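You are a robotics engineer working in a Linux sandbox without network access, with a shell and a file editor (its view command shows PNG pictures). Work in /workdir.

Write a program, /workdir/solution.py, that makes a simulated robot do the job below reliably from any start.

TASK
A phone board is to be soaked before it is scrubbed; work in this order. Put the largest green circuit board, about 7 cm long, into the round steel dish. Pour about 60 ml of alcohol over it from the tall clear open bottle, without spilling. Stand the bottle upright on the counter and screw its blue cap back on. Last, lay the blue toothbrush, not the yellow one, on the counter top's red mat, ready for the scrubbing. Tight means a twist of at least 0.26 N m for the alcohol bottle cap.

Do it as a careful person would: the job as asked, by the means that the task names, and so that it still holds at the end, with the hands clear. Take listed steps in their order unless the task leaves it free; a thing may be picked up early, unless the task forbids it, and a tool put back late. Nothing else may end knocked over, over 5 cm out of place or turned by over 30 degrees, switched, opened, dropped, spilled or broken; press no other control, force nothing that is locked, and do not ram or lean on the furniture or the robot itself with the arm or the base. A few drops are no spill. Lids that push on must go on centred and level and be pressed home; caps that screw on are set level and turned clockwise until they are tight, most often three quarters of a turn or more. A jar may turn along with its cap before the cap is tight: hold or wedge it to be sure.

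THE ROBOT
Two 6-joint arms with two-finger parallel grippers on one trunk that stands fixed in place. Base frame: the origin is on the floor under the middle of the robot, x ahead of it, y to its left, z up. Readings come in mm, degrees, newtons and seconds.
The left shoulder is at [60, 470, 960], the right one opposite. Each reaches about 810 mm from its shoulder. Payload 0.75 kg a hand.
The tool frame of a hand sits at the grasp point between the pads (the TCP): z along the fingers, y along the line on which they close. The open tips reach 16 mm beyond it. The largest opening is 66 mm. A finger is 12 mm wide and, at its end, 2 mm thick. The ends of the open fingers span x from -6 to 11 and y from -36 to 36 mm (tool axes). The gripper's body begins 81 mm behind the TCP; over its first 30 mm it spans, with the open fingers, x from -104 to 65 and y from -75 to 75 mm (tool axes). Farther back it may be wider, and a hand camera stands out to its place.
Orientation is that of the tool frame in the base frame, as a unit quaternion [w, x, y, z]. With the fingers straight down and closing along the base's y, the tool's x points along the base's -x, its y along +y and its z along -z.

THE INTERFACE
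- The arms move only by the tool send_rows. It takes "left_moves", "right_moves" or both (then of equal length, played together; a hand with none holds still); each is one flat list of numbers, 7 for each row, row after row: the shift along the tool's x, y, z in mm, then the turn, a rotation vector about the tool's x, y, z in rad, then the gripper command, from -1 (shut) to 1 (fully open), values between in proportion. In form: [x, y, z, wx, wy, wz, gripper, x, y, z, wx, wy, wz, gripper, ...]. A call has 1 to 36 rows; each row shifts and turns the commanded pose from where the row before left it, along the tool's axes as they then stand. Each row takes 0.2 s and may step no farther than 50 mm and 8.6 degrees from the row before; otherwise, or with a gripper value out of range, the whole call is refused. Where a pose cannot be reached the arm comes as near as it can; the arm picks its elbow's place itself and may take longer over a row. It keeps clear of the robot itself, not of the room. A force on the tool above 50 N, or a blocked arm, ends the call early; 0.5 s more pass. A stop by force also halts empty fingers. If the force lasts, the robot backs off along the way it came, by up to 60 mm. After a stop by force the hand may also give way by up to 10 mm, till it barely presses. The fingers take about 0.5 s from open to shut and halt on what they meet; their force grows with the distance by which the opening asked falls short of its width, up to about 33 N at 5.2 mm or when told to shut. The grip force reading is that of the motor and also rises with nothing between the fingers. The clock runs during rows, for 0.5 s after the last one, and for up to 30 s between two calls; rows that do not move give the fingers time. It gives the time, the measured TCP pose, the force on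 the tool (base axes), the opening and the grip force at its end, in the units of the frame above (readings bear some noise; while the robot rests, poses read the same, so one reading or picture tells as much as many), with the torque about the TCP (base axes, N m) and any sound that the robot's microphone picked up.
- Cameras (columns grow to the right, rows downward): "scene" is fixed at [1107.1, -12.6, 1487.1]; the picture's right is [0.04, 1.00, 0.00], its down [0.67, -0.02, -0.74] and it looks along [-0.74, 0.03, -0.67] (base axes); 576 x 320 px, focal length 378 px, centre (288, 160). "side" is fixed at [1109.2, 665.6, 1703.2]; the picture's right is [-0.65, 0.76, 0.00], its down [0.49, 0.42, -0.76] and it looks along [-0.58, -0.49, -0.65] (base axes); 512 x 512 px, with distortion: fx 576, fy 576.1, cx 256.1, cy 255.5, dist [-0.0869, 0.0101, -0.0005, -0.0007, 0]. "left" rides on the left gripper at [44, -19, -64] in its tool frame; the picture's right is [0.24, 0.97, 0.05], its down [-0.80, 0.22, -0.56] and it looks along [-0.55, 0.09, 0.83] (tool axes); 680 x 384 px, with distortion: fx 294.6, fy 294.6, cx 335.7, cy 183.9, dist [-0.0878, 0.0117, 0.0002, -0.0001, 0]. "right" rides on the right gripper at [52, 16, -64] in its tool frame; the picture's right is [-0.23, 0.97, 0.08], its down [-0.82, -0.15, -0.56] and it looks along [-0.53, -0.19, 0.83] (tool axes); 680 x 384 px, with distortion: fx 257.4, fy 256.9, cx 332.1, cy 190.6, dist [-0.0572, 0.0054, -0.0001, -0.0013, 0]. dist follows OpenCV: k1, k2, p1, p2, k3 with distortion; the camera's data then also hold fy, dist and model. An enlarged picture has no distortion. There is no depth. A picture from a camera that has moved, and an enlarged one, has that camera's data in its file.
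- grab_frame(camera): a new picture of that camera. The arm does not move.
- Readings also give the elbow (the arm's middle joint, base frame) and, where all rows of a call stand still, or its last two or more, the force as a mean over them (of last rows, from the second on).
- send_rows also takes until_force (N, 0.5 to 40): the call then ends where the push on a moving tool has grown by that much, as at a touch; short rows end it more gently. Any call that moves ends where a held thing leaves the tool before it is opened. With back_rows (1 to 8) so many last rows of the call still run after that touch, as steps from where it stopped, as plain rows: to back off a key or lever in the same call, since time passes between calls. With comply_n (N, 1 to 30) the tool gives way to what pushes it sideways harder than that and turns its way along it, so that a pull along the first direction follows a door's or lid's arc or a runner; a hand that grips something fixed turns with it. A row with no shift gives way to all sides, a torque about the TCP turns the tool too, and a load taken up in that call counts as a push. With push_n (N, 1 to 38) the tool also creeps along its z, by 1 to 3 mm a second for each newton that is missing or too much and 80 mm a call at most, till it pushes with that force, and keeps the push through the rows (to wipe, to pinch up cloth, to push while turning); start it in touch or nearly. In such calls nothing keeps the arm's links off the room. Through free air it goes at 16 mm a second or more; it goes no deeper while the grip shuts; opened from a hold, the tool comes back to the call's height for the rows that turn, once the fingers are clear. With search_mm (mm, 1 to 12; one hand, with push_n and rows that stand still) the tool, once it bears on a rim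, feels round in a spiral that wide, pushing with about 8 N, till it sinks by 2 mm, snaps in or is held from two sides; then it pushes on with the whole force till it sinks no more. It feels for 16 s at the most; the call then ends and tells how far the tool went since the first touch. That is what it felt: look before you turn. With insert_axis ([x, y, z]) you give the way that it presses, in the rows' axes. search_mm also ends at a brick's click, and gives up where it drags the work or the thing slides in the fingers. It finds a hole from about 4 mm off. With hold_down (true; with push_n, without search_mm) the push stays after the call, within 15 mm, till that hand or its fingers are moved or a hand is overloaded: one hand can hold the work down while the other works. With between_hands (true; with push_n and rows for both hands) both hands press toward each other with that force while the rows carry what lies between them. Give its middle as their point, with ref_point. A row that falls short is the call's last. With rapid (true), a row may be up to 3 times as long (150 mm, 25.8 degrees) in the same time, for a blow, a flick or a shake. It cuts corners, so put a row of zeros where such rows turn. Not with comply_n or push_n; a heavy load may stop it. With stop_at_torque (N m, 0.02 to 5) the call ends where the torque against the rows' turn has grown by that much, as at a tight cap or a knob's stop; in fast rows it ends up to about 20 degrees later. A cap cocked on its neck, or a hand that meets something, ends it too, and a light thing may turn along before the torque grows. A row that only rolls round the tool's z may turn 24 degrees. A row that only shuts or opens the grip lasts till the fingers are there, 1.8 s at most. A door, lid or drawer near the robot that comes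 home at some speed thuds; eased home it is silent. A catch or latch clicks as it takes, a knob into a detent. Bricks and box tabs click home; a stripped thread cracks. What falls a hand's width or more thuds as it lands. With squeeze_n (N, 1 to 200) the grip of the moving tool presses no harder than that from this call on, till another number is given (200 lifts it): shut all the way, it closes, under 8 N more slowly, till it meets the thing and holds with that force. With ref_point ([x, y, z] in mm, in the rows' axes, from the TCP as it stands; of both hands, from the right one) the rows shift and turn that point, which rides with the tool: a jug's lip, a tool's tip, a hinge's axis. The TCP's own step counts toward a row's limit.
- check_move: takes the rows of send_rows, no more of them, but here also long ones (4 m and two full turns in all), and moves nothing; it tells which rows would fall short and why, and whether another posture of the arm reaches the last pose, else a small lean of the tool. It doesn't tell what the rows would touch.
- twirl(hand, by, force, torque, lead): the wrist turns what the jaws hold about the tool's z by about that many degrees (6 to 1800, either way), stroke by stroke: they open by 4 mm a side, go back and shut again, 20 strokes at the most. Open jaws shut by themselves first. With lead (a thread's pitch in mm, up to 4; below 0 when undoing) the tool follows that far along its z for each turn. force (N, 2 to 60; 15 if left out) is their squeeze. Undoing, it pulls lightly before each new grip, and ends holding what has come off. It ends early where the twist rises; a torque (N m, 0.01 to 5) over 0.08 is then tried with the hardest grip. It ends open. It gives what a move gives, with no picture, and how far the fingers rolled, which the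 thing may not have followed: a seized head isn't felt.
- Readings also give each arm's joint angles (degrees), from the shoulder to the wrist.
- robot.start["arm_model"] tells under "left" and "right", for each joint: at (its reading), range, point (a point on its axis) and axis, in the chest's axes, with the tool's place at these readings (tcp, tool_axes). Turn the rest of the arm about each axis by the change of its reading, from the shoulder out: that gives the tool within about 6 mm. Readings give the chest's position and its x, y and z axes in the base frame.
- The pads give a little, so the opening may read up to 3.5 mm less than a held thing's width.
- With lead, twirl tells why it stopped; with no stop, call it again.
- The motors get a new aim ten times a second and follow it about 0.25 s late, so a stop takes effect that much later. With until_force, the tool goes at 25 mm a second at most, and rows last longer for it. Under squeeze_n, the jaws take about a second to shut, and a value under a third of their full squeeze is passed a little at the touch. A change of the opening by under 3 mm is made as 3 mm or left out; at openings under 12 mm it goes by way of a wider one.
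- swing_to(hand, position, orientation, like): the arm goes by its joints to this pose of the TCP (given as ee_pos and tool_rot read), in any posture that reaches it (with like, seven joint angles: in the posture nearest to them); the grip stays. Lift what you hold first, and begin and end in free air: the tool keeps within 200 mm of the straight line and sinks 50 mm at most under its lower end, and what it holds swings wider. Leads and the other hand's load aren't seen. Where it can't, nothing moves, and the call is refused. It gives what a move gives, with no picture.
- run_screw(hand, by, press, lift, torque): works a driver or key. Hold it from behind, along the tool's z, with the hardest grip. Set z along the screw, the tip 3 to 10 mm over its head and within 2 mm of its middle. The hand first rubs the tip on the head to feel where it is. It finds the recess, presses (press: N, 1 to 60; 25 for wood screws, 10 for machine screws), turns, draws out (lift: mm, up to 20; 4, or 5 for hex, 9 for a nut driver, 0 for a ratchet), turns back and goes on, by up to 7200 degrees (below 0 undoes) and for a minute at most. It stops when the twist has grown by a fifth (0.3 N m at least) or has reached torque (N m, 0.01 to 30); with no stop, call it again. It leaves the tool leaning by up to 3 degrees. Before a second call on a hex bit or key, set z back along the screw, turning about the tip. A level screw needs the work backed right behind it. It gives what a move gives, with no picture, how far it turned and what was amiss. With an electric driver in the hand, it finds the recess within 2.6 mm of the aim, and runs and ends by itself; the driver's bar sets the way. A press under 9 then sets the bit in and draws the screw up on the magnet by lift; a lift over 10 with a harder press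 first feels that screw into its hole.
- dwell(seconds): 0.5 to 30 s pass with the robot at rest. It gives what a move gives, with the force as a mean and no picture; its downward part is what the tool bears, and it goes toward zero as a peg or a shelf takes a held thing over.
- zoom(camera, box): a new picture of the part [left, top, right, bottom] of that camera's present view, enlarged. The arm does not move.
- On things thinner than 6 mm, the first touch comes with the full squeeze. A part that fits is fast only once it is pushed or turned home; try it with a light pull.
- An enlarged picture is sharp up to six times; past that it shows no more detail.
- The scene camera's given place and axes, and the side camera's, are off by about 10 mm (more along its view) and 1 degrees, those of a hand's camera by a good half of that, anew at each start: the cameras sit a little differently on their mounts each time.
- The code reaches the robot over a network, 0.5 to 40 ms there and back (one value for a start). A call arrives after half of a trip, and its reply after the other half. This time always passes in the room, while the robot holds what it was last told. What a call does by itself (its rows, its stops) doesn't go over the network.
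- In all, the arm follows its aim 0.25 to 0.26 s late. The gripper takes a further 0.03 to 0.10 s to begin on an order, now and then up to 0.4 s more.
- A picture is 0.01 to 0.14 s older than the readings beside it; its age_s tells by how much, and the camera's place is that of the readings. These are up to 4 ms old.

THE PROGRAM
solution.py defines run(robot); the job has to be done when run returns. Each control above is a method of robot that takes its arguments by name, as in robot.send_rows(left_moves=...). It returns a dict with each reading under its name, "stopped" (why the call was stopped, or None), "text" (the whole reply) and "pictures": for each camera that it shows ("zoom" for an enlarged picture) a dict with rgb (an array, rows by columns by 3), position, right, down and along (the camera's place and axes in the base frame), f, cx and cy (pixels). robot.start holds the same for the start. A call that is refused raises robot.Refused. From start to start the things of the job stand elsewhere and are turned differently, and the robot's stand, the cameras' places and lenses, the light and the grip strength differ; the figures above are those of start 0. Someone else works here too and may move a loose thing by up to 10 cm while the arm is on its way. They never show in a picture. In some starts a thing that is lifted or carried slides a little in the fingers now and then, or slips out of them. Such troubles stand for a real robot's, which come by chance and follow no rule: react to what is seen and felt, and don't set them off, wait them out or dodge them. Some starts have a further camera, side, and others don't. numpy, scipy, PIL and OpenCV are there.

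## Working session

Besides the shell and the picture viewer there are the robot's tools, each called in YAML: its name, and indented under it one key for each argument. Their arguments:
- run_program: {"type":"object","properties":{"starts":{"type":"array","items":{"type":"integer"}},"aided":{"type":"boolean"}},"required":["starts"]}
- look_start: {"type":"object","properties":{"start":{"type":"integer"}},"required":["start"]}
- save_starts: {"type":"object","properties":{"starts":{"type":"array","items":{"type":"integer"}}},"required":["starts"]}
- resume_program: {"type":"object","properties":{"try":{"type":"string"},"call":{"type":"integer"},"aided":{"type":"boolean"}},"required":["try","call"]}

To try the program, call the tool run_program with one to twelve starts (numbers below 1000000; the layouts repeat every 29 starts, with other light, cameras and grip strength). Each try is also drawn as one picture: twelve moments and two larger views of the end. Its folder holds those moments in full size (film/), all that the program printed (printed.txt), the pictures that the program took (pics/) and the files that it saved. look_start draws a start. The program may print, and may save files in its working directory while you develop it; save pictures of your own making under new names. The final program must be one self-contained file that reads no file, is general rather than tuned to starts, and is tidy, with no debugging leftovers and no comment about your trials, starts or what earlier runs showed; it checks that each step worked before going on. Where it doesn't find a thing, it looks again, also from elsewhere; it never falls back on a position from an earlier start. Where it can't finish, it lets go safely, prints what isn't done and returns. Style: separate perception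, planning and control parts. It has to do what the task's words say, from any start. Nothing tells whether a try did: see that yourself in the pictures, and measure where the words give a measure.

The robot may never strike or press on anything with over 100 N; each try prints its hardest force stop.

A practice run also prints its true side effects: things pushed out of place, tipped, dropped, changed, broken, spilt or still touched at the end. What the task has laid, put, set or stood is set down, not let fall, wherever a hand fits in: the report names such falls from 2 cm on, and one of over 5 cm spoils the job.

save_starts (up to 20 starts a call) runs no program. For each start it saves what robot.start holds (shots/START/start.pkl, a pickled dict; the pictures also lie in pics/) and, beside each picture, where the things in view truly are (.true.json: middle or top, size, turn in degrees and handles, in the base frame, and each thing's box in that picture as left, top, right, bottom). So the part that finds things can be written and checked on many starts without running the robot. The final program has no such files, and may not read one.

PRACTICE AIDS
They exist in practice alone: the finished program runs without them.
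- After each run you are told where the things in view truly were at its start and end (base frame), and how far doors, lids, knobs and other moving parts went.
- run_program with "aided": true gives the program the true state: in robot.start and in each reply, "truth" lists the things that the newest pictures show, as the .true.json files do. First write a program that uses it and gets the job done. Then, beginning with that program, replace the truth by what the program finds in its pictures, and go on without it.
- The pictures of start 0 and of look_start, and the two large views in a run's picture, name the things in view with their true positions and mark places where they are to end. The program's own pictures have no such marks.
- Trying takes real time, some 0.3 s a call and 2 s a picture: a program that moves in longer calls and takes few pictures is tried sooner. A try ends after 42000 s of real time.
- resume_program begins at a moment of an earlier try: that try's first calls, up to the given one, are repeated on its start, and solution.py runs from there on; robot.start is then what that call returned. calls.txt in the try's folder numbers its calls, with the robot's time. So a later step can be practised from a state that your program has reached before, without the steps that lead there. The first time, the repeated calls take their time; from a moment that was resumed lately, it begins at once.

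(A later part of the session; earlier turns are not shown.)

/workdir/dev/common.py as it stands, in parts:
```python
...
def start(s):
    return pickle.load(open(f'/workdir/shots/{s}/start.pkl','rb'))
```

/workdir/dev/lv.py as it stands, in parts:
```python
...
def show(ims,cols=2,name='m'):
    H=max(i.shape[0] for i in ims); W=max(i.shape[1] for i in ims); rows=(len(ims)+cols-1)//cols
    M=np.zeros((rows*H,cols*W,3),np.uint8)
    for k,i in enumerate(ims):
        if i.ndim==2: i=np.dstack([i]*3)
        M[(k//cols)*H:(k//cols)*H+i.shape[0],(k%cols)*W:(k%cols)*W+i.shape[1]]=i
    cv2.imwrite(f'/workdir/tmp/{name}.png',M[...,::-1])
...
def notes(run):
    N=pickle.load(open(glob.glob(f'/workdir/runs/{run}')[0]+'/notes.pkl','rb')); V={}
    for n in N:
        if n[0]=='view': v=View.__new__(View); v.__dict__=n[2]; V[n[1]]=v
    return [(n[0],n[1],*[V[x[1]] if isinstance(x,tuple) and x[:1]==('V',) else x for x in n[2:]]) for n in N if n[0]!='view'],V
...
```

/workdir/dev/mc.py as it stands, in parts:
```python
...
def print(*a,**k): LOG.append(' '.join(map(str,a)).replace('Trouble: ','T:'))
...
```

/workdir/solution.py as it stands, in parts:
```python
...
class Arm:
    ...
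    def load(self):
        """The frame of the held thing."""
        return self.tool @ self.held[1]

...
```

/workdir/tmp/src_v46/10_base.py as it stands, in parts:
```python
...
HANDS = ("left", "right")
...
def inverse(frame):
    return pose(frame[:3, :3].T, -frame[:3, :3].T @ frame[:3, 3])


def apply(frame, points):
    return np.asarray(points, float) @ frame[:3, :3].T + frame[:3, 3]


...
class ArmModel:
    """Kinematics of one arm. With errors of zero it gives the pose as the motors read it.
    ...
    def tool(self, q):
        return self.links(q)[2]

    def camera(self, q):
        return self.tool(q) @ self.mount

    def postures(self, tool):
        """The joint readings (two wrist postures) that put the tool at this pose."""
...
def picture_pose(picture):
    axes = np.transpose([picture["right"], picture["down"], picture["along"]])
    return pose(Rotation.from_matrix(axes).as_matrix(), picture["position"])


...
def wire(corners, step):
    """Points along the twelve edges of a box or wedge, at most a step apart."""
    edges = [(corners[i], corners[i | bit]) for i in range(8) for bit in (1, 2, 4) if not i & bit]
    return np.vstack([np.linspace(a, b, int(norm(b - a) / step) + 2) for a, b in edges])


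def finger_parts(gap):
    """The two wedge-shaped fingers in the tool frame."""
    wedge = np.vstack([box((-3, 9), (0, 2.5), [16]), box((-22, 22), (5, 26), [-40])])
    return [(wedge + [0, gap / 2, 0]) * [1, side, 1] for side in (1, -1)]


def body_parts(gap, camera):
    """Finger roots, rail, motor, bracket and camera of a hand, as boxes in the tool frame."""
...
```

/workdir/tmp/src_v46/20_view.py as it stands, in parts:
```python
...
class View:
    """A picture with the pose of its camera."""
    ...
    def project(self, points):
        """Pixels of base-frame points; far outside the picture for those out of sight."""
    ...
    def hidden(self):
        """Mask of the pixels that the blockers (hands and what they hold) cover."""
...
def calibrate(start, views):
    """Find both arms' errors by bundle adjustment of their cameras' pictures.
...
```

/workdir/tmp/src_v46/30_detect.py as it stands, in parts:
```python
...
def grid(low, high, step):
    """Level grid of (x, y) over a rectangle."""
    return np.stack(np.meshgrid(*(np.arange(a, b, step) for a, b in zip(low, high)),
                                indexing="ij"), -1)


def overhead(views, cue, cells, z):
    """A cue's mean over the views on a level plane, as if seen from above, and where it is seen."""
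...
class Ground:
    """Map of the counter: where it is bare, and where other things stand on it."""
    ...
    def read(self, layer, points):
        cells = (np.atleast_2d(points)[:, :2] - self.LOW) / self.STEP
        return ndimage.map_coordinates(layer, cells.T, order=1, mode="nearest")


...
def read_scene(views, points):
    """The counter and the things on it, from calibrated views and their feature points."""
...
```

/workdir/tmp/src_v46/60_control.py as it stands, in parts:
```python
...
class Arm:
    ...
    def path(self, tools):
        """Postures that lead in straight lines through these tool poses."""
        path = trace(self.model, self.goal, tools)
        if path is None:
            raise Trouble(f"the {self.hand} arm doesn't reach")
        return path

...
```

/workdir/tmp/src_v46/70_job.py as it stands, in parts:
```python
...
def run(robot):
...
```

run_program:
  starts: [400,401,402,403,404,405,406,407,408,409]

```text
start 400: the program ran to its end; ended at 422 s after 232 calls; force stops 0; side effects: none; picture: runs/047_start400/film.png
truly, at the start (base frame, mm): donor board middle [344.0, 252.0, 783.0], turned -83.0 degrees; steel wash dish middle [398.0, 111.0, 802.0], turned 92.0 degrees; alcohol bottle middle [461.0, -190.0, 855.0], turned 82.0 degrees; repair counter top [655.0, 78.0, 781.0], turned 84.0 degrees; old toothbrush middle [351.0, -374.0, 788.0], turned -169.0 degrees; red heat mat top [578.0, -159.0, 783.0], turned 84.0 degrees; alcohol bottle cap middle [336.0, -189.0, 789.0], turned 84.0 degrees; black glue cap middle [573.0, 79.0, 792.0], turned -96.0 degrees; black glue tube middle [569.0, 39.0, 787.0], turned -96.0 degrees; hex screwdriver middle [649.0, 53.0, 835.0], turned 84.0 degrees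; clear glue cap middle [608.0, 76.0, 792.0], turned -96.0 degrees; clear glue tube middle [604.0, 36.0, 787.0], turned -96.0 degrees; cross screwdriver middle [642.0, -15.0, 835.0], turned 84.0 degrees; tripoint screwdriver middle [650.0, 32.0, 835.0], turned 84.0 degrees; star screwdriver middle [647.0, 8.0, 835.0], turned 84.0 degrees; screwdriver block middle [647.0, 20.0, 801.0], turned 84.0 degrees
truly, at the end (base frame, mm): donor board middle [390.0, 106.0, 787.0], turned -81.0 degrees; steel wash dish middle [398.0, 111.0, 802.0], turned 92.0 degrees; alcohol bottle middle [342.0, -64.0, 855.0], turned 109.0 degrees; repair counter top [655.0, 78.0, 781.0], turned 84.0 degrees; old toothbrush middle [575.0, -157.0, 790.0], turned -96.0 degrees; red heat mat top [578.0, -159.0, 783.0], turned 84.0 degrees; dispenser dish middle [587.0, -396.0, 879.0], slid to -0.0 (shut 0.0, open 5.0); hot-air station plug middle [560.0, -476.0, 814.0], turned 84.0 degrees; alcohol dispenser middle [587.0, -396.0, 826.0], turned 108.0 degrees; alcohol bottle cap middle [342.0, -64.0, 924.0], turned -21.0 degrees; sponge middle [525.0, -594.0, 797.0]; cell charger plug middle [636.0, 339.0, 814.0], turned 84.0 degrees; flux tub lid middle [621.0, -317.0, 811.0], turned 84.0 degrees; UV lamp plug middle [645.0, 427.0, 814.0], turned 84.0 degrees; flux tub middle [621.0, -317.0, 797.0], turned 84.0 degrees; screen warmer plug middle [627.0, 250.0, 814.0], turned 84.0 degrees
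truly, parts that move: dispenser dish slides from 0 (shut) to 5 (open) mm: -0 at the start, -0 to -0 on the way, -0 at the end; sim tray drawer slides from 0 (shut) to 90 (open) mm: 0 at the start, 0 to 0 on the way, 0 at the end; earpiece drawer slides from 0 (shut) to 90 (open) mm: 0 at the start, 0 to 0 on the way, 0 at the end; motor drawer slides from 0 (shut) to 90 (open) mm: 0 at the start, 0 to 0 on the way, 0 at the end
Trouble: the board isn't where it was.
Poured 58 ml.
Done.

start 401: the program ran to its end; ended at 454 s after 239 calls; force stops 0; side effects: none; picture: runs/047_start401/film.png
truly, at the start (base frame, mm): donor board middle [309.0, 333.0, 778.0], turned 129.0 degrees; steel wash dish middle [449.0, 157.0, 797.0], turned 69.0 degrees; alcohol bottle middle [382.0, -96.0, 850.0], turned -26.0 degrees; repair counter top [630.0, 99.0, 776.0], turned 93.0 degrees; old toothbrush middle [488.0, -295.0, 783.0], turned 71.0 degrees; red heat mat top [585.0, -143.0, 778.0], turned 92.0 degrees; alcohol bottle cap middle [371.0, -206.0, 784.0], turned 136.0 degrees; black glue cap middle [549.0, 91.0, 789.0], turned -87.0 degrees; screen warmer plug middle [577.0, 266.0, 809.0], turned 93.0 degrees; black glue tube middle [551.0, 48.0, 783.0], turned -87.0 degrees; clear glue cap middle [584.0, 92.0, 789.0], turned -87.0 degrees; hex screwdriver middle [629.0, 73.0, 829.0], turned 93.0 degrees; clear glue tube middle [586.0, 50.0, 783.0], turned -87.0 degrees; cell charger plug middle [573.0, 355.0, 809.0], turned 93.0 degrees; tripoint screwdriver middle [632.0, 53.0, 829.0], turned 93.0 degrees; star screwdriver middle [631.0, 31.0, 829.0], turned 93.0 degrees
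truly, at the end (base frame, mm): donor board middle [454.0, 161.0, 782.0], turned 127.0 degrees; steel wash dish middle [449.0, 157.0, 797.0], turned 69.0 degrees; alcohol bottle middle [353.0, -86.0, 850.0], turned -25.0 degrees; repair counter top [630.0, 99.0, 776.0], turned 93.0 degrees; old toothbrush middle [583.0, -146.0, 785.0], turned -87.0 degrees; red heat mat top [585.0, -143.0, 778.0], turned 92.0 degrees; earpiece drawer middle [583.0, 536.0, 940.0], slid to -0.0 (shut 0.0, open 90.0); motor drawer middle [583.0, 536.0, 891.0], slid to 0.0 (shut 0.0, open 90.0); UV lamp plug middle [568.0, 442.0, 809.0], turned 93.0 degrees; alcohol bottle cap middle [353.0, -86.0, 920.0], turned 15.0 degrees; cell charger plug middle [573.0, 355.0, 809.0], turned 93.0 degrees; dispenser dish middle [629.0, -373.0, 875.0], slid to -0.0 (shut 0.0, open 5.0); screen warmer plug middle [577.0, 266.0, 809.0], turned 93.0 degrees; hot-air station plug middle [619.0, -462.0, 809.0], turned 93.0 degrees; alcohol dispenser middle [629.0, -373.0, 821.0], turned 109.0 degrees; sponge middle [562.0, -577.0, 793.0]
truly, parts that move: earpiece drawer slides from 0 (shut) to 90 (open) mm: -0 at the start, -0 to -0 on the way, -0 at the end; motor drawer slides from 0 (shut) to 90 (open) mm: 0 at the start, 0 to 0 on the way, 0 at the end; dispenser dish slides from 0 (shut) to 5 (open) mm: -0 at the start, -0 to -0 on the way, -0 at the end; shield drawer slides from 0 (shut) to 90 (open) mm: 0 at the start, 0 to 0 on the way, 0 at the end
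Poured 55 ml.
Trouble: the brush isn't where it was.
Done.

start 402: the program ran to its end; ended at 408 s after 224 calls; force stops 0; side effects: none; picture: runs/047_start402/film.png
truly, at the start (base frame, mm): donor board middle [341.0, 159.0, 772.0], turned 1.0 degrees; steel wash dish middle [461.0, 70.0, 791.0], turned -154.0 degrees; alcohol bottle middle [479.0, -187.0, 844.0], turned -99.0 degrees; repair counter top [657.0, 98.0, 770.0], turned 91.0 degrees; old toothbrush middle [500.0, -416.0, 777.0], turned -65.0 degrees; red heat mat top [604.0, -147.0, 772.0], turned 95.0 degrees; alcohol bottle cap middle [396.0, -206.0, 778.0], turned 81.0 degrees; black glue cap middle [576.0, 92.0, 782.0], turned -89.0 degrees; black glue tube middle [577.0, 49.0, 777.0], turned -89.0 degrees; clear glue cap middle [611.0, 93.0, 782.0], turned -89.0 degrees; clear glue tube middle [612.0, 50.0, 777.0], turned -89.0 degrees; hex screwdriver middle [653.0, 89.0, 822.0], turned 93.0 degrees; cross screwdriver middle [656.0, 25.0, 822.0], turned 93.0 degrees; tripoint screwdriver middle [656.0, 70.0, 822.0], turned 93.0 degrees; star screwdriver middle [657.0, 47.0, 822.0], turned 93.0 degrees; dispenser dish middle [636.0, -369.0, 868.0], slid to -0.0 (shut 0.0, open 5.0)
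truly, at the end (base frame, mm): donor board middle [469.0, 64.0, 776.0], turned 26.0 degrees; steel wash dish middle [461.0, 70.0, 791.0], turned -154.0 degrees; alcohol bottle middle [372.0, -96.0, 844.0], turned -87.0 degrees; repair counter top [657.0, 98.0, 770.0], turned 91.0 degrees; old toothbrush middle [602.0, -142.0, 779.0], turned 95.0 degrees; red heat mat top [605.0, -147.0, 772.0], turned 95.0 degrees; alcohol bottle cap middle [372.0, -96.0, 913.0], turned -38.0 degrees; dispenser dish middle [636.0, -369.0, 868.0], slid to -0.0 (shut 0.0, open 5.0); UV lamp plug middle [605.0, 443.0, 803.0], turned 91.0 degrees; cell charger plug middle [607.0, 355.0, 803.0], turned 91.0 degrees; hot-air station plug middle [630.0, -463.0, 803.0], turned 91.0 degrees; screen warmer plug middle [609.0, 266.0, 803.0], turned 91.0 degrees; alcohol dispenser middle [636.0, -369.0, 815.0], turned 101.0 degrees; sponge middle [591.0, -568.0, 786.0]
truly, parts that move: dispenser dish slides from 0 (shut) to 5 (open) mm: -0 at the start, -0 to -0 on the way, -0 at the end
Poured 60 ml.
Done.

start 403: the program ran to its end; ended at 416 s after 221 calls; force stops 0; side effects: none; picture: runs/047_start403/film.png
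truly, at the start (base frame, mm): donor board middle [312.0, 278.0, 779.0], turned 61.0 degrees; steel wash dish middle [356.0, 61.0, 798.0], turned -42.0 degrees; alcohol bottle middle [460.0, -96.0, 851.0], turned 151.0 degrees; repair counter top [657.0, 147.0, 777.0], turned 92.0 degrees; old toothbrush middle [386.0, -282.0, 784.0], turned -129.0 degrees; red heat mat top [601.0, -103.0, 779.0], turned 100.0 degrees; alcohol bottle cap middle [379.0, -158.0, 785.0], turned 42.0 degrees; dispenser dish middle [643.0, -326.0, 875.0], slid to -0.0 (shut 0.0, open 5.0); black glue cap middle [576.0, 136.0, 788.0], turned -88.0 degrees; black glue tube middle [577.0, 97.0, 783.0], turned -88.0 degrees
truly, at the end (base frame, mm): donor board middle [363.0, 61.0, 783.0], turned 59.0 degrees; steel wash dish middle [356.0, 61.0, 798.0], turned -42.0 degrees; alcohol bottle middle [433.0, -52.0, 851.0], turned 162.0 degrees; repair counter top [657.0, 147.0, 777.0], turned 92.0 degrees; old toothbrush middle [600.0, -105.0, 786.0], turned -78.0 degrees; red heat mat top [601.0, -103.0, 779.0], turned 100.0 degrees; earpiece drawer middle [614.0, 584.0, 941.0], slid to 0.0 (shut 0.0, open 90.0); cell charger plug middle [602.0, 403.0, 810.0], turned 92.0 degrees; dispenser dish middle [643.0, -326.0, 875.0], slid to -0.0 (shut 0.0, open 5.0); UV lamp plug middle [599.0, 491.0, 810.0], turned 92.0 degrees; motor drawer middle [614.0, 584.0, 892.0], slid to 0.0 (shut 0.0, open 90.0); screen warmer plug middle [606.0, 314.0, 810.0], turned 92.0 degrees; alcohol bottle cap middle [433.0, -52.0, 920.0], turned -43.0 degrees; hot-air station plug middle [640.0, -414.0, 810.0], turned 92.0 degrees; ringer drawer middle [611.0, 665.0, 941.0], slid to 0.0 (shut 0.0, open 90.0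); sponge middle [591.0, -527.0, 793.0]
truly, parts that move: dispenser dish slides from 0 (shut) to 5 (open) mm: -0 at the start, -0 to -0 on the way, -0 at the end; earpiece drawer slides from 0 (shut) to 90 (open) mm: 0 at the start, 0 to 0 on the way, 0 at the end; motor drawer slides from 0 (shut) to 90 (open) mm: 0 at the start, 0 to 0 on the way, 0 at the end; ringer drawer slides from 0 (shut) to 90 (open) mm: 0 at the start, 0 to 0 on the way, 0 at the end; shield drawer slides from 0 (shut) to 90 (open) mm: 0 at the start, 0 to 0 on the way, 0 at the end; usb drawer slides from 0 (shut) to 90 (open) mm: 0 at the start, 0 to 0 on the way, 0 at the end; sim tray drawer slides from 0 (shut) to 90 (open) mm: 0 at the start, 0 to 0 on the way, 0 at the end
Poured 60 ml.
Done.

start 404: the program ran to its end; ended at 1085 s after 564 calls; force stops 0; side effects: alcohol bottle tipped; spilled 30 ml or g; something was spilt; picture: runs/047_start404/film.png
truly, at the start (base frame, mm): donor board middle [388.0, 137.0, 773.0], turned -46.0 degrees; steel wash dish middle [350.0, -42.0, 792.0], turned -150.0 degrees; alcohol bottle middle [497.0, -183.0, 845.0], turned 105.0 degrees; repair counter top [666.0, 72.0, 771.0], turned 90.0 degrees; old toothbrush middle [393.0, -363.0, 778.0], turned -115.0 degrees; red heat mat top [612.0, -173.0, 773.0], turned 92.0 degrees; alcohol bottle cap middle [385.0, -220.0, 779.0], turned 94.0 degrees; black glue cap middle [585.0, 64.0, 782.0], turned -90.0 degrees; black glue tube middle [585.0, 26.0, 777.0], turned -90.0 degrees; clear glue cap middle [620.0, 64.0, 782.0], turned -90.0 degrees
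truly, at the end (base frame, mm): donor board middle [357.0, -42.0, 777.0], turned 51.0 degrees; steel wash dish middle [350.0, -42.0, 792.0], turned -150.0 degrees; alcohol bottle middle [207.0, -668.0, 20.0], turned 168.0 degrees; repair counter top [666.0, 72.0, 771.0], turned 90.0 degrees; old toothbrush middle [393.0, -363.0, 778.0], turned -115.0 degrees; red heat mat top [612.0, -173.0, 773.0], turned 92.0 degrees; alcohol bottle cap middle [385.0, -220.0, 779.0], turned 94.0 degrees; dispenser dish middle [638.0, -400.0, 869.0], slid to -0.0 (shut 0.0, open 5.0); UV lamp plug middle [622.0, 419.0, 804.0], turned 90.0 degrees; cell charger plug middle [622.0, 331.0, 804.0], turned 90.0 degrees; hot-air station plug middle [626.0, -488.0, 804.0], turned 90.0 degrees; alcohol dispenser middle [638.0, -400.0, 816.0], turned 64.0 degrees; screen warmer plug middle [622.0, 242.0, 804.0], turned 90.0 degrees; flux tub lid middle [671.0, -324.0, 801.0], turned 90.0 degrees
truly, parts that move: dispenser dish slides from 0 (shut) to 5 (open) mm: -0 at the start, -0 to -0 on the way, -0 at the end; earpiece drawer slides from 0 (shut) to 90 (open) mm: 0 at the start, 0 to 0 on the way, 0 at the end; motor drawer slides from 0 (shut) to 90 (open) mm: 0 at the start, 0 to 0 on the way, 0 at the end
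Poured 60 ml.
Trouble: the bottle isn't where it was.
Trouble: the bottle is nowhere to be seen.
Trouble: the bottle is nowhere to be seen.
Trouble: the bottle is nowhere to be seen.
Trouble: the bottle is nowhere to be seen.
Trouble: the bottle is nowhere to be seen.
Trouble: the bottle is nowhere to be seen.
Trouble: the bottle is nowhere to be seen.
Not done: stand the bottle on the counter; screw its cap on; lay the blue toothbrush on the mat.

start 405: the program ran to its end; ended at 441 s after 235 calls; force stops 0; side effects: none; picture: runs/047_start405/film.png
truly, at the start (base frame, mm): donor board middle [378.0, 241.0, 787.0], turned 43.0 degrees; steel wash dish middle [362.0, -23.0, 807.0], turned -21.0 degrees; alcohol bottle middle [395.0, -160.0, 860.0], turned -57.0 degrees; repair counter top [639.0, 24.0, 786.0], turned 86.0 degrees; old toothbrush middle [364.0, -445.0, 793.0], turned -156.0 degrees; red heat mat top [565.0, -212.0, 787.0], turned 85.0 degrees; alcohol bottle cap middle [342.0, -246.0, 794.0], turned 77.0 degrees; black glue cap middle [557.0, 27.0, 798.0], turned -94.0 degrees; black glue tube middle [554.0, -16.0, 793.0], turned -94.0 degrees; clear glue cap middle [592.0, 24.0, 798.0], turned -94.0 degrees; clear glue tube middle [589.0, -19.0, 793.0], turned -94.0 degrees; hex screwdriver middle [634.0, -1.0, 840.0], turned 86.0 degrees; star screwdriver middle [630.0, -44.0, 840.0], turned 86.0 degrees; tripoint screwdriver middle [635.0, -21.0, 840.0], turned 86.0 degrees; cross screwdriver middle [629.0, -68.0, 840.0], turned 86.0 degrees; screwdriver block middle [633.0, -33.0, 806.0], turned 86.0 degrees
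truly, at the end (base frame, mm): donor board middle [369.0, -26.0, 791.0], turned 40.0 degrees; steel wash dish middle [362.0, -23.0, 807.0], turned -21.0 degrees; alcohol bottle middle [315.0, -132.0, 860.0], turned -29.0 degrees; repair counter top [639.0, 24.0, 786.0], turned 86.0 degrees; old toothbrush middle [559.0, -210.0, 795.0], turned 86.0 degrees; red heat mat top [565.0, -212.0, 787.0], turned 86.0 degrees; alcohol bottle cap middle [315.0, -132.0, 929.0], turned -43.0 degrees; dispenser dish middle [580.0, -448.0, 884.0], slid to -0.0 (shut 0.0, open 5.0); earpiece drawer middle [647.0, 464.0, 949.0], slid to 0.0 (shut 0.0, open 90.0); hot-air station plug middle [556.0, -531.0, 818.0], turned 86.0 degrees; alcohol dispenser middle [580.0, -448.0, 831.0], turned 109.0 degrees; motor drawer middle [647.0, 464.0, 900.0], slid to 0.0 (shut 0.0, open 90.0); ringer drawer middle [654.0, 545.0, 949.0], slid to 0.0 (shut 0.0, open 90.0); UV lamp plug middle [621.0, 373.0, 818.0], turned 86.0 degrees; cell charger plug middle [614.0, 285.0, 818.0], turned 86.0 degrees; flux tub lid middle [611.0, -371.0, 816.0], turned 78.0 degrees
truly, parts that move: earpiece drawer slides from 0 (shut) to 90 (open) mm: 0 at the start, 0 to 0 on the way, 0 at the end; motor drawer slides from 0 (shut) to 90 (open) mm: 0 at the start, 0 to 0 on the way, 0 at the end; ringer drawer slides from 0 (shut) to 90 (open) mm: 0 at the start, 0 to 0 on the way, 0 at the end; usb drawer slides from 0 (shut) to 90 (open) mm: 0 at the start, 0 to 0 on the way, 0 at the end; shield drawer slides from 0 (shut) to 90 (open) mm: 0 at the start, 0 to 0 on the way, 0 at the end; rear cam drawer slides from 0 (shut) to 90 (open) mm: 0 at the start, 0 to 0 on the way, 0 at the end; memory drawer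 slides from 0 (shut) to 90 (open) mm: 0 at the start, 0 to 0 on the way, 0 at the end; dispenser dish slides from 0 (shut) to 5 (open) mm: -0 at the start, -0 to -0 on the way, -0 at the end
Poured 56 ml.
Done.

start 406: the program ran to its end; ended at 394 s after 218 calls; force stops 0; side effects: none; picture: runs/047_start406/film.png
truly, at the start (base frame, mm): donor board middle [444.0, 333.0, 784.0], turned -119.0 degrees; steel wash dish middle [511.0, -4.0, 803.0], turned 31.0 degrees; alcohol bottle middle [395.0, -82.0, 856.0], turned 21.0 degrees; repair counter top [699.0, 156.0, 782.0], turned 94.0 degrees; old toothbrush middle [413.0, -293.0, 789.0], turned -108.0 degrees; red heat mat top [659.0, -93.0, 784.0], turned 96.0 degrees; alcohol bottle cap middle [436.0, -152.0, 790.0], turned 58.0 degrees; dispenser dish middle [697.0, -317.0, 881.0], slid to -0.0 (shut 0.0, open 5.0); alcohol dispenser middle [697.0, -317.0, 827.0], turned 113.0 degrees
truly, at the end (base frame, mm): donor board middle [508.0, 5.0, 788.0], turned 159.0 degrees; steel wash dish middle [510.0, -4.0, 803.0], turned 31.0 degrees; alcohol bottle middle [407.0, -43.0, 856.0], turned 1.0 degrees; repair counter top [699.0, 156.0, 782.0], turned 94.0 degrees; old toothbrush middle [660.0, -93.0, 791.0], turned -84.0 degrees; red heat mat top [656.0, -93.0, 784.0], turned 95.0 degrees; cell charger plug middle [638.0, 411.0, 815.0], turned 94.0 degrees; alcohol bottle cap middle [407.0, -43.0, 926.0], turned -61.0 degrees; UV lamp plug middle [632.0, 499.0, 815.0], turned 94.0 degrees; screen warmer plug middle [644.0, 322.0, 815.0], turned 94.0 degrees; dispenser dish middle [697.0, -317.0, 881.0], slid to -0.0 (shut 0.0, open 5.0); hot-air station plug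 middle [696.0, -405.0, 815.0], turned 94.0 degrees; sponge middle [659.0, -500.0, 799.0]
truly, parts that move: dispenser dish slides from 0 (shut) to 5 (open) mm: -0 at the start, -0 to -0 on the way, -0 at the end; sim tray drawer slides from 0 (shut) to 90 (open) mm: 0 at the start, 0 to 0 on the way, 0 at the end
Poured 62 ml.
Done.

start 407: the program ran to its end; ended at 443 s after 237 calls; force stops 0; side effects: none; picture: runs/047_start407/film.png
truly, at the start (base frame, mm): donor board middle [438.0, 235.0, 785.0], turned 117.0 degrees; steel wash dish middle [388.0, 133.0, 804.0], turned 37.0 degrees; alcohol bottle middle [375.0, -55.0, 857.0], turned 100.0 degrees; repair counter top [637.0, 100.0, 783.0], turned 85.0 degrees; old toothbrush middle [435.0, -432.0, 790.0], turned -89.0 degrees; red heat mat top [553.0, -133.0, 785.0], turned 86.0 degrees; alcohol bottle cap middle [333.0, -186.0, 791.0], turned 134.0 degrees; black glue cap middle [556.0, 103.0, 795.0], turned -95.0 degrees; black glue tube middle [552.0, 60.0, 790.0], turned -95.0 degrees; clear glue cap middle [590.0, 100.0, 795.0], turned -95.0 degrees; hex screwdriver middle [632.0, 73.0, 834.0], turned 85.0 degrees; clear glue tube middle [587.0, 57.0, 790.0], turned -95.0 degrees; tripoint screwdriver middle [633.0, 54.0, 834.0], turned 85.0 degrees; star screwdriver middle [631.0, 33.0, 834.0], turned 85.0 degrees; cross screwdriver middle [626.0, 9.0, 834.0], turned 85.0 degrees; screen warmer plug middle [608.0, 272.0, 816.0], turned 85.0 degrees
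truly, at the end (base frame, mm): donor board middle [394.0, 139.0, 789.0], turned 118.0 degrees; steel wash dish middle [388.0, 133.0, 804.0], turned 37.0 degrees; alcohol bottle middle [328.0, -75.0, 857.0], turned 113.0 degrees; repair counter top [637.0, 100.0, 783.0], turned 85.0 degrees; old toothbrush middle [550.0, -134.0, 792.0], turned -94.0 degrees; red heat mat top [553.0, -133.0, 785.0], turned 86.0 degrees; dispenser dish middle [562.0, -358.0, 881.0], slid to -0.0 (shut 0.0, open 5.0); hot-air station plug middle [547.0, -454.0, 816.0], turned 85.0 degrees; alcohol dispenser middle [562.0, -358.0, 828.0], turned 112.0 degrees; sponge middle [500.0, -547.0, 799.0]; alcohol bottle cap middle [328.0, -75.0, 926.0], turned 9.0 degrees; cell charger plug middle [616.0, 361.0, 816.0], turned 85.0 degrees; UV lamp plug middle [624.0, 449.0, 816.0], turned 85.0 degrees; screen warmer plug middle [608.0, 272.0, 816.0], turned 85.0 degrees; flux tub lid middle [605.0, -294.0, 813.0], turned 97.0 degrees; flux tub middle [605.0, -294.0, 799.0], turned 97.0 degrees
truly, parts that move: dispenser dish slides from 0 (shut) to 5 (open) mm: -0 at the start, -0 to -0 on the way, -0 at the end
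Poured 56 ml.
Trouble: the brush isn't where it was.
Done.

start 408: the program ran to its end; ended at 536 s after 294 calls; force stops 0; side effects: none; picture: runs/047_start408/film.png
truly, at the start (base frame, mm): donor board middle [347.0, 354.0, 779.0], turned 123.0 degrees; steel wash dish middle [450.0, 104.0, 799.0], turned 74.0 degrees; alcohol bottle middle [417.0, -85.0, 851.0], turned -177.0 degrees; repair counter top [646.0, 172.0, 778.0], turned 94.0 degrees; old toothbrush middle [467.0, -425.0, 785.0], turned -110.0 degrees; red heat mat top [611.0, -74.0, 779.0], turned 94.0 degrees; alcohol bottle cap middle [401.0, -155.0, 785.0], turned 63.0 degrees; dispenser dish middle [644.0, -293.0, 876.0], slid to -0.0 (shut 0.0, open 5.0); black glue cap middle [565.0, 160.0, 789.0], turned -86.0 degrees; black glue tube middle [568.0, 119.0, 784.0], turned -86.0 degrees; alcohol dispenser middle [644.0, -293.0, 822.0], turned 105.0 degrees; flux tub lid middle [680.0, -222.0, 807.0], turned 94.0 degrees; toothbrush middle [673.0, -70.0, 787.0], turned 95.0 degrees; cross screwdriver middle [650.0, 82.0, 828.0], turned 94.0 degrees; clear glue cap middle [600.0, 162.0, 789.0], turned -86.0 degrees; flux tub middle [680.0, -222.0, 793.0], turned 94.0 degrees
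truly, at the end (base frame, mm): donor board middle [454.0, 108.0, 783.0], turned 118.0 degrees; steel wash dish middle [450.0, 104.0, 799.0], turned 74.0 degrees; alcohol bottle middle [365.0, -41.0, 851.0], turned 170.0 degrees; repair counter top [646.0, 172.0, 778.0], turned 94.0 degrees; old toothbrush middle [608.0, -72.0, 787.0], turned -85.0 degrees; red heat mat top [612.0, -74.0, 779.0], turned 94.0 degrees; earpiece drawer middle [588.0, 608.0, 941.0], slid to 0.0 (shut 0.0, open 90.0); cell charger plug middle [583.0, 426.0, 810.0], turned 94.0 degrees; screen warmer plug middle [589.0, 337.0, 810.0], turned 94.0 degrees; UV lamp plug middle [576.0, 514.0, 810.0], turned 94.0 degrees; motor drawer middle [588.0, 608.0, 892.0], slid to 0.0 (shut 0.0, open 90.0); dispenser dish middle [644.0, -293.0, 876.0], slid to -0.0 (shut 0.0, open 5.0); sponge middle [587.0, -502.0, 794.0]; alcohol bottle cap middle [365.0, -41.0, 921.0], turned -63.0 degrees; ringer drawer middle [582.0, 689.0, 941.0], slid to 0.0 (shut 0.0, open 90.0); shield drawer middle [588.0, 608.0, 843.0], slid to 0.0 (shut 0.0, open 90.0)
truly, parts that move: dispenser dish slides from 0 (shut) to 5 (open) mm: -0 at the start, -0 to -0 on the way, -0 at the end; earpiece drawer slides from 0 (shut) to 90 (open) mm: 0 at the start, 0 to 0 on the way, 0 at the end; motor drawer slides from 0 (shut) to 90 (open) mm: 0 at the start, 0 to 0 on the way, 0 at the end; ringer drawer slides from 0 (shut) to 90 (open) mm: 0 at the start, 0 to 0 on the way, 0 at the end; shield drawer slides from 0 (shut) to 90 (open) mm: 0 at the start, 0 to 0 on the way, 0 at the end; sim tray drawer slides from 0 (shut) to 90 (open) mm: 0 at the start, 0 to 0 on the way, 0 at the end; usb drawer slides from 0 (shut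) to 90 (open) mm: 0 at the start, 0 to 0 on the way, 0 at the end
Trouble: the left arm stopped: stopped in row 3 (left hand): the held thing left the tool; the commanded pose is now the measured one.
Poured 56 ml.
Trouble: the right arm stopped: stopped in row 6 (right hand): the held thing left the tool; the commanded pose is now the measured one.
Done.

start 409: the program ran to its end; ended at 517 s after 275 calls; force stops 0; side effects: none; picture: runs/047_start409/film.png
truly, at the start (base frame, mm): donor board middle [277.0, 267.0, 776.0], turned 163.0 degrees; steel wash dish middle [344.0, 123.0, 795.0], turned 56.0 degrees; alcohol bottle middle [479.0, -58.0, 848.0], turned 166.0 degrees; repair counter top [616.0, 217.0, 774.0], turned 96.0 degrees; old toothbrush middle [425.0, -191.0, 781.0], turned -153.0 degrees; red heat mat top [584.0, -32.0, 775.0], turned 99.0 degrees; alcohol bottle cap middle [358.0, -105.0, 782.0], turned 149.0 degrees; dispenser dish middle [636.0, -257.0, 872.0], slid to -0.0 (shut 0.0, open 5.0); alcohol dispenser middle [636.0, -257.0, 819.0], turned 90.0 degrees; flux tub lid middle [661.0, -176.0, 804.0], turned 96.0 degrees; black glue cap middle [535.0, 201.0, 785.0], turned -84.0 degrees; black glue tube middle [539.0, 162.0, 780.0], turned -84.0 degrees; toothbrush middle [645.0, -23.0, 783.0], turned 100.0 degrees; flux tub middle [661.0, -176.0, 790.0], turned 96.0 degrees; hot-air station plug middle [633.0, -344.0, 806.0], turned 96.0 degrees; star screwdriver middle [620.0, 148.0, 828.0], turned 96.0 degrees
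truly, at the end (base frame, mm): donor board middle [348.0, 129.0, 779.0], turned 159.0 degrees; steel wash dish middle [344.0, 123.0, 795.0], turned 56.0 degrees; alcohol bottle middle [369.0, -1.0, 848.0], turned 167.0 degrees; repair counter top [616.0, 217.0, 774.0], turned 96.0 degrees; old toothbrush middle [582.0, -32.0, 783.0], turned -81.0 degrees; red heat mat top [584.0, -31.0, 775.0], turned 99.0 degrees; screen warmer plug middle [555.0, 381.0, 806.0], turned 96.0 degrees; cell charger plug middle [546.0, 469.0, 806.0], turned 96.0 degrees; UV lamp plug middle [537.0, 557.0, 806.0], turned 96.0 degrees; sponge middle [565.0, -466.0, 790.0]; dispenser dish middle [636.0, -257.0, 872.0], slid to -0.0 (shut 0.0, open 5.0); hot-air station plug middle [633.0, -344.0, 806.0], turned 96.0 degrees; black glue cap middle [535.0, 201.0, 785.0], turned -84.0 degrees; cell charger cord middle [619.0, 489.0, 794.0]; hex screwdriver middle [615.0, 191.0, 828.0], turned 96.0 degrees; alcohol dispenser middle [636.0, -257.0, 819.0], turned 90.0 degrees
truly, parts that move: dispenser dish slides from 0 (shut) to 5 (open) mm: -0 at the start, -0 to -0 on the way, -0 at the end; sprung contact pins slides from 0 (shut) to 3 (open) mm: -0 at the start, -0 to -0 on the way, -0 at the end
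Trouble: the board isn't where it was.
Poured 61 ml.
Trouble: the right arm stopped: stopped in row 7 (right hand): the held thing left the tool; the commanded pose is now the measured one.
Done.
```

View /workdir/runs/047_start404/film.png

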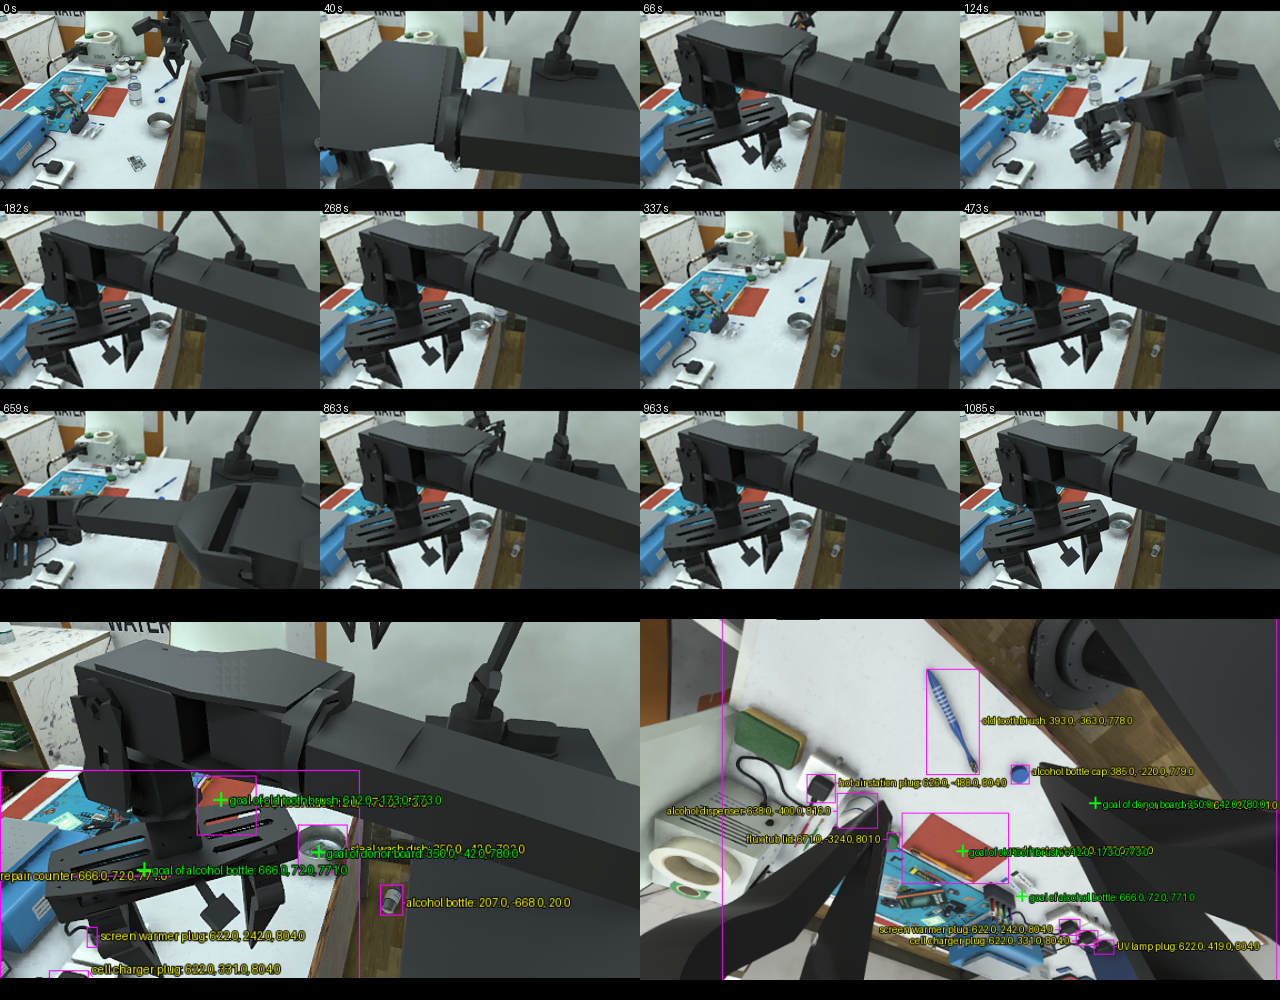

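```bash
cd /workdir; sed -n 112,150p runs/047_start404/calls.txt | cut -c1-100 | paste - - - -; ls runs/047_start404/pics/*.png | xargs -n1 basename | sed -n 28,62p | tr '\n' ' '; ls runs/047_start404/film | tr '\n' ' '
```

```text
112 218.7 s grab_frame	113 219.0 s grab_frame	114 224.5 s send_rows	115 229.2 s send_rows
116 234.2 s send_rows	117 234.2 s grab_frame	118 234.5 s zoom	119 237.5 s send_rows
120 237.6 s grab_frame	121 237.9 s grab_frame	122 241.9 s send_rows	123 242.0 s grab_frame
124 242.3 s grab_frame	125 247.2 s send_rows	126 251.9 s send_rows	127 257.0 s send_rows
128 257.1 s grab_frame	129 257.4 s zoom	130 259.7 s send_rows	131 259.7 s zoom
132 263.5 s send_rows	133 263.5 s zoom	134 268.4 s send_rows	135 268.4 s grab_frame
136 274.7 s send_rows	137 274.7 s grab_frame	138 276.3 s send_rows	139 277.9 s send_rows
140 279.4 s send_rows	141 280.9 s send_rows	142 282.4 s send_rows	143 283.7 s send_rows
144 284.6 s send_rows	145 285.9 s send_rows	146 288.5 s send_rows	147 288.5 s grab_frame
148 290.0 s dwell	149 291.5 s send_rows	150 293.0 s dwell	
063_right.png 069_left.png 090_left.png 101_left.png 108_left.png 113_right.png 115_right.png 120_right.png 123_right.png 126_zoom.png 128_zoom.png 131_zoom.png 133_right.png 134_left.png 136_right.png 137_left.png 142_right.png 143_zoom.png 146_right.png 147_left.png 149_right.png 150_left.png 155_right.png 156_zoom.png 158_zoom.png 160_zoom.png 163_right.png 165_right.png 176_right.png 183_right.png 185_right.png 187_right.png 191_left.png 193_left.png 195_left.png 00_0s.png 01_40s.png 02_66s.png 03_124s.png 04_182s.png 05_268s.png 06_337s.png 07_473s.png 08_659s.png 09_863s.png 10_963s.png 11_1085s.png 
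```

```bash
cd /workdir && export OMP_NUM_THREADS=1 && python - <<'E'
import cv2, numpy as np, json
N=['115_right','120_right','160_zoom','163_right','165_right','176_right']
ims=[]
for n in N:
    im=cv2.imread(f'runs/047_start404/pics/{n}.png'); im=cv2.resize(im,(600,339)); cv2.putText(im,n,(4,16),0,.5,(0,255,255),2); ims.append(im)
    j=json.load(open(f'runs/047_start404/pics/{n}.json')); print(n,j['position'],j['along'])
cv2.imwrite('tmp/m.png',np.vstack([np.hstack(ims[:3]),np.hstack(ims[3:])]))
E
sed -n '/^class Ground/,/^def far_wall/p' solution.py | head -110
```

```text
115_right [466.6, -296.3, 810.1] [0.4039, 0.8153, 0.4149]
120_right [472.8, -251.5, 811.9] [0.411, 0.8097, 0.4189]
160_zoom [129.5, -149.6, 1051.4] [0.6485, 0.4651, -0.6025]
163_right [286.6, -179.5, 827.2] [0.0369, 0.9211, 0.3876]
165_right [291.9, -240.1, 828.7] [0.0362, 0.9215, 0.3866]
176_right [306.0, -302.7, 827.6] [0.0283, 0.9192, 0.3927]
class Ground:
    """Map of the counter: where it is bare, and where other things stand on it."""

    STEP = 4.0
    LOW, HIGH = np.array([200, -680]), np.array([820, 680])

    def __init__(self, views, counter, things):
        cells = grid(self.LOW, self.HIGH, self.STEP)
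        cover, seen = overhead(views, "cover", cells, counter)
        bare = seen & (cover < 0.4)
        bare |= ~ndimage.binary_opening(~bare, iterations=2, border_value=1)
        labels = ndimage.label(ndimage.binary_opening(bare, iterations=5))[0]
        bare = labels == np.bincount(labels.ravel(), labels.ravel() > 0).argmax()
        others = ~bare & (np.cumsum(bare, 0) > 0)
        for name, frame in things.items():
            u, v = np.moveaxis((cells - frame[:2, 3]) @ frame[:2, :2], -1, 0)
            others &= ~{"mat": slab(u, v, 114, 80), "brush": slab(u, v, 98, 12),
                        "dish": band(u, v, 0, 92), "bottle": band(u, v, 0, 70),
                        "board": band(u, v, 0, 50), "cap": band(u, v, 0, 35)}[name]
        others = ndimage.binary_opening(others, iterations=3)
        top = cv2.fillConvexPoly(np.zeros(bare.shape, np.uint8),
                                 cv2.convexHull(cv2.findNonZero(bare.astype(np.uint8))), 1) > 0
        u, v = np.moveaxis((cells - things["mat"][:2, 3]) @ things["mat"][:2, :2], -1, 0)
        depth = ndimage.distance_transform_edt
        self.bare_radius = self.STEP * depth(top & ~others & ~slab(u, v, 112, 56))
        self.clutter_distance = self.STEP * (depth(~others) - depth(others))

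    def read(self, layer, points):
        cells = (np.atleast_2d(points)[:, :2] - self.LOW) / self.STEP
        return ndimage.map_coordinates(layer, cells.T, order=1, mode="nearest")


@dataclass
class Scene:
    """What is known of the counter and the things of the job."""

    counter: float = None
    ground: Ground = None
    things: dict = field(default_factory=dict)

    def on_counter(self, name):
        return name in self.things and self.things[name][2, 3] < self.counter + 15


def read_scene(views, points):
    """The counter and the things on it, from calibrated views and their feature points."""
    rough = rough_counter_height(points)
    found = {name: locate(name, views, rough, height_doubt=5) for name in LEAST_MATCH}
    things = {name: frame for name, frame in found.items() if frame is not None}
    if "mat" not in things or len(things) < 4:
        raise Trouble(f"not found: {', '.join(sorted(found.keys() - things.keys()))}")
    counter = np.median([things[name][2, 3] for name in things.keys() - {"mat", "board"}])
    for frame in things.values():
        frame[2, 3] = counter
    return Scene(counter, Ground(views, counter, things), things)


# ======================================================================================
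# Perception: the level in the bottle
# ======================================================================================

BOTTLE_FLOOR = 2.0
# The millilitres whose level shows, and those that reach over the label's low stripe.
LEVEL_RANGE, OVER_STRIPE = (52.0, 195.0), 78.0


def far_wall(view, bottle, angles, heights):
```

View /workdir/tmp/m.png

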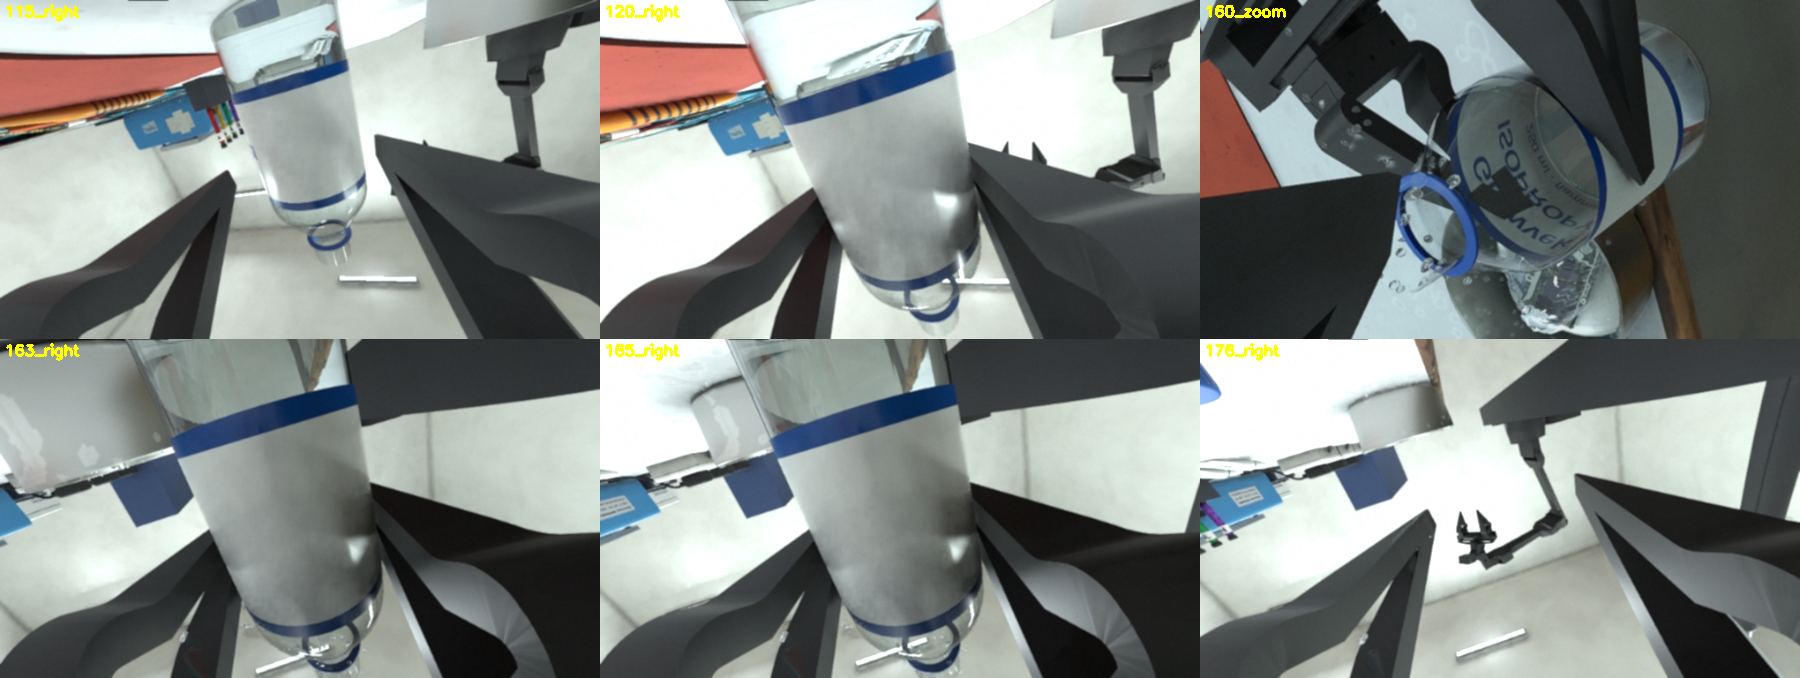

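```bash
cd /workdir && export OMP_NUM_THREADS=1 && cat > dev/resurvey.py <<'E'
# rebuild the calibrated survey of a run from its pictures -> tmp/sv_<run>.pkl
exec(open('/workdir/dev/lv.py').read())
from PIL import Image
import os
def pic(f):
    p=json.load(open(f[:-3]+'json')); p['rgb']=np.array(Image.open(f).convert('RGB')); return p
def survey(run):
    d='/workdir/runs/'+run; out=f'/workdir/tmp/sv_{run}.pkl'
    F=[f for f in sorted(glob.glob(d+'/pics/*.png')) if f[:-4].split('_')[-1] in HANDS and '/000_' not in f][:24]
    st=pickle.load(open('/workdir/shots/0/start.pkl','rb')); V=[]
    if os.path.exists(d+'/notes.pkl'):
        V=list(notes(run)[1].values())[:24]; S=pickle.load(open(d+'/state_put_board_in_dish.pkl','rb'))['scene']; return V,S[0],S[2]
    if os.path.exists(out):
        D,z,th=pickle.load(open(out,'rb'))
        for x in D: v=View.__new__(View); v.__dict__=x; V.append(v)
        return V,z,th
    st=pickle.load(open(f"/workdir/shots/{run.split('start')[1]}/start.pkl",'rb'))
    for f in F:
        h=f[:-4].split('_')[-1]; p=pic(f); N=ArmModel(st,h); q=N.postures(picture_pose(p)@inverse(N.mount))[0]; v=View(p,N.camera(q),h,q,66.)
        v.blockers=[apply(N.tool(q),wire(x,6)) for x in finger_parts(66)+body_parts(66,0)[:2]]; V.append(v)
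    M,P,miss=calibrate(st,V)
    for v in V: v.frame=M[v.hand].camera(v.q); v.blockers=[apply(M[v.hand].tool(v.q),wire(x,6)) for x in finger_parts(66)+body_parts(66,0)[:2]]
    S=read_scene(V,P); pickle.dump(([{k:x for k,x in v.__dict__.items() if k!='hidden'} for v in V],S.counter,S.things),open(out,'wb')); return V,S.counter,S.things
def ortho(V,cells,z):
    P=np.insert(cells.astype(float),2,z,axis=-1); A=[]
    for v in V:
        im=np.where(v.hidden[...,None],np.nan,v.rgb).astype(np.float32); A.append(cv2.remap(im,v.project(P).astype(np.float32),None,cv2.INTER_LINEAR,borderValue=(np.nan,)*3))
    return np.nan_to_num(np.nanmedian(A,0)).astype(np.uint8)
E
ls shots | tr '\n' ' '; df -h /workdir | tail -1
```

```text
0 1 10 11 12 13 14 15 16 17 18 19 2 20 21 22 23 24 25 26 27 28 29 3 30 31 32 33 34 35 36 37 38 39 4 5 6 7 8 9 /dev/vda        252G   11G   71G  14% /
```

save_starts:
  starts: [404]

```text
shots/404: start.pkl, pics/000_scene.true.json, pics/000_right.true.json, pics/000_left.true.json, pics/000_side.true.json
```

```bash
cd /workdir && export OMP_NUM_THREADS=1 && cat > tmp/g1.py <<'E'
exec(open('/workdir/dev/resurvey.py').read())
import warnings; warnings.simplefilter('ignore')
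ims=[]
for run in sys.argv[1:]:
    V,z,th=survey(run); G=Ground(V,z,th); cells=grid(G.LOW,G.HIGH,G.STEP)
    c,seen=overhead(V,'cover',cells,z); o=ortho(V,cells,z)
    for lev,col in((1,(255,0,0)),(38,(0,200,0))):
        m=G.bare_radius>lev; o[m&~ndimage.binary_erosion(m)]=col
    ims+=[big(o,2),big((255*c).astype(np.uint8),2)]
    print(run,z)
show(ims,2)
E
python tmp/g1.py 047_start404 040_start201
```

```text
047_start404 768.8798622713236
040_start201 768.4984536020958
```

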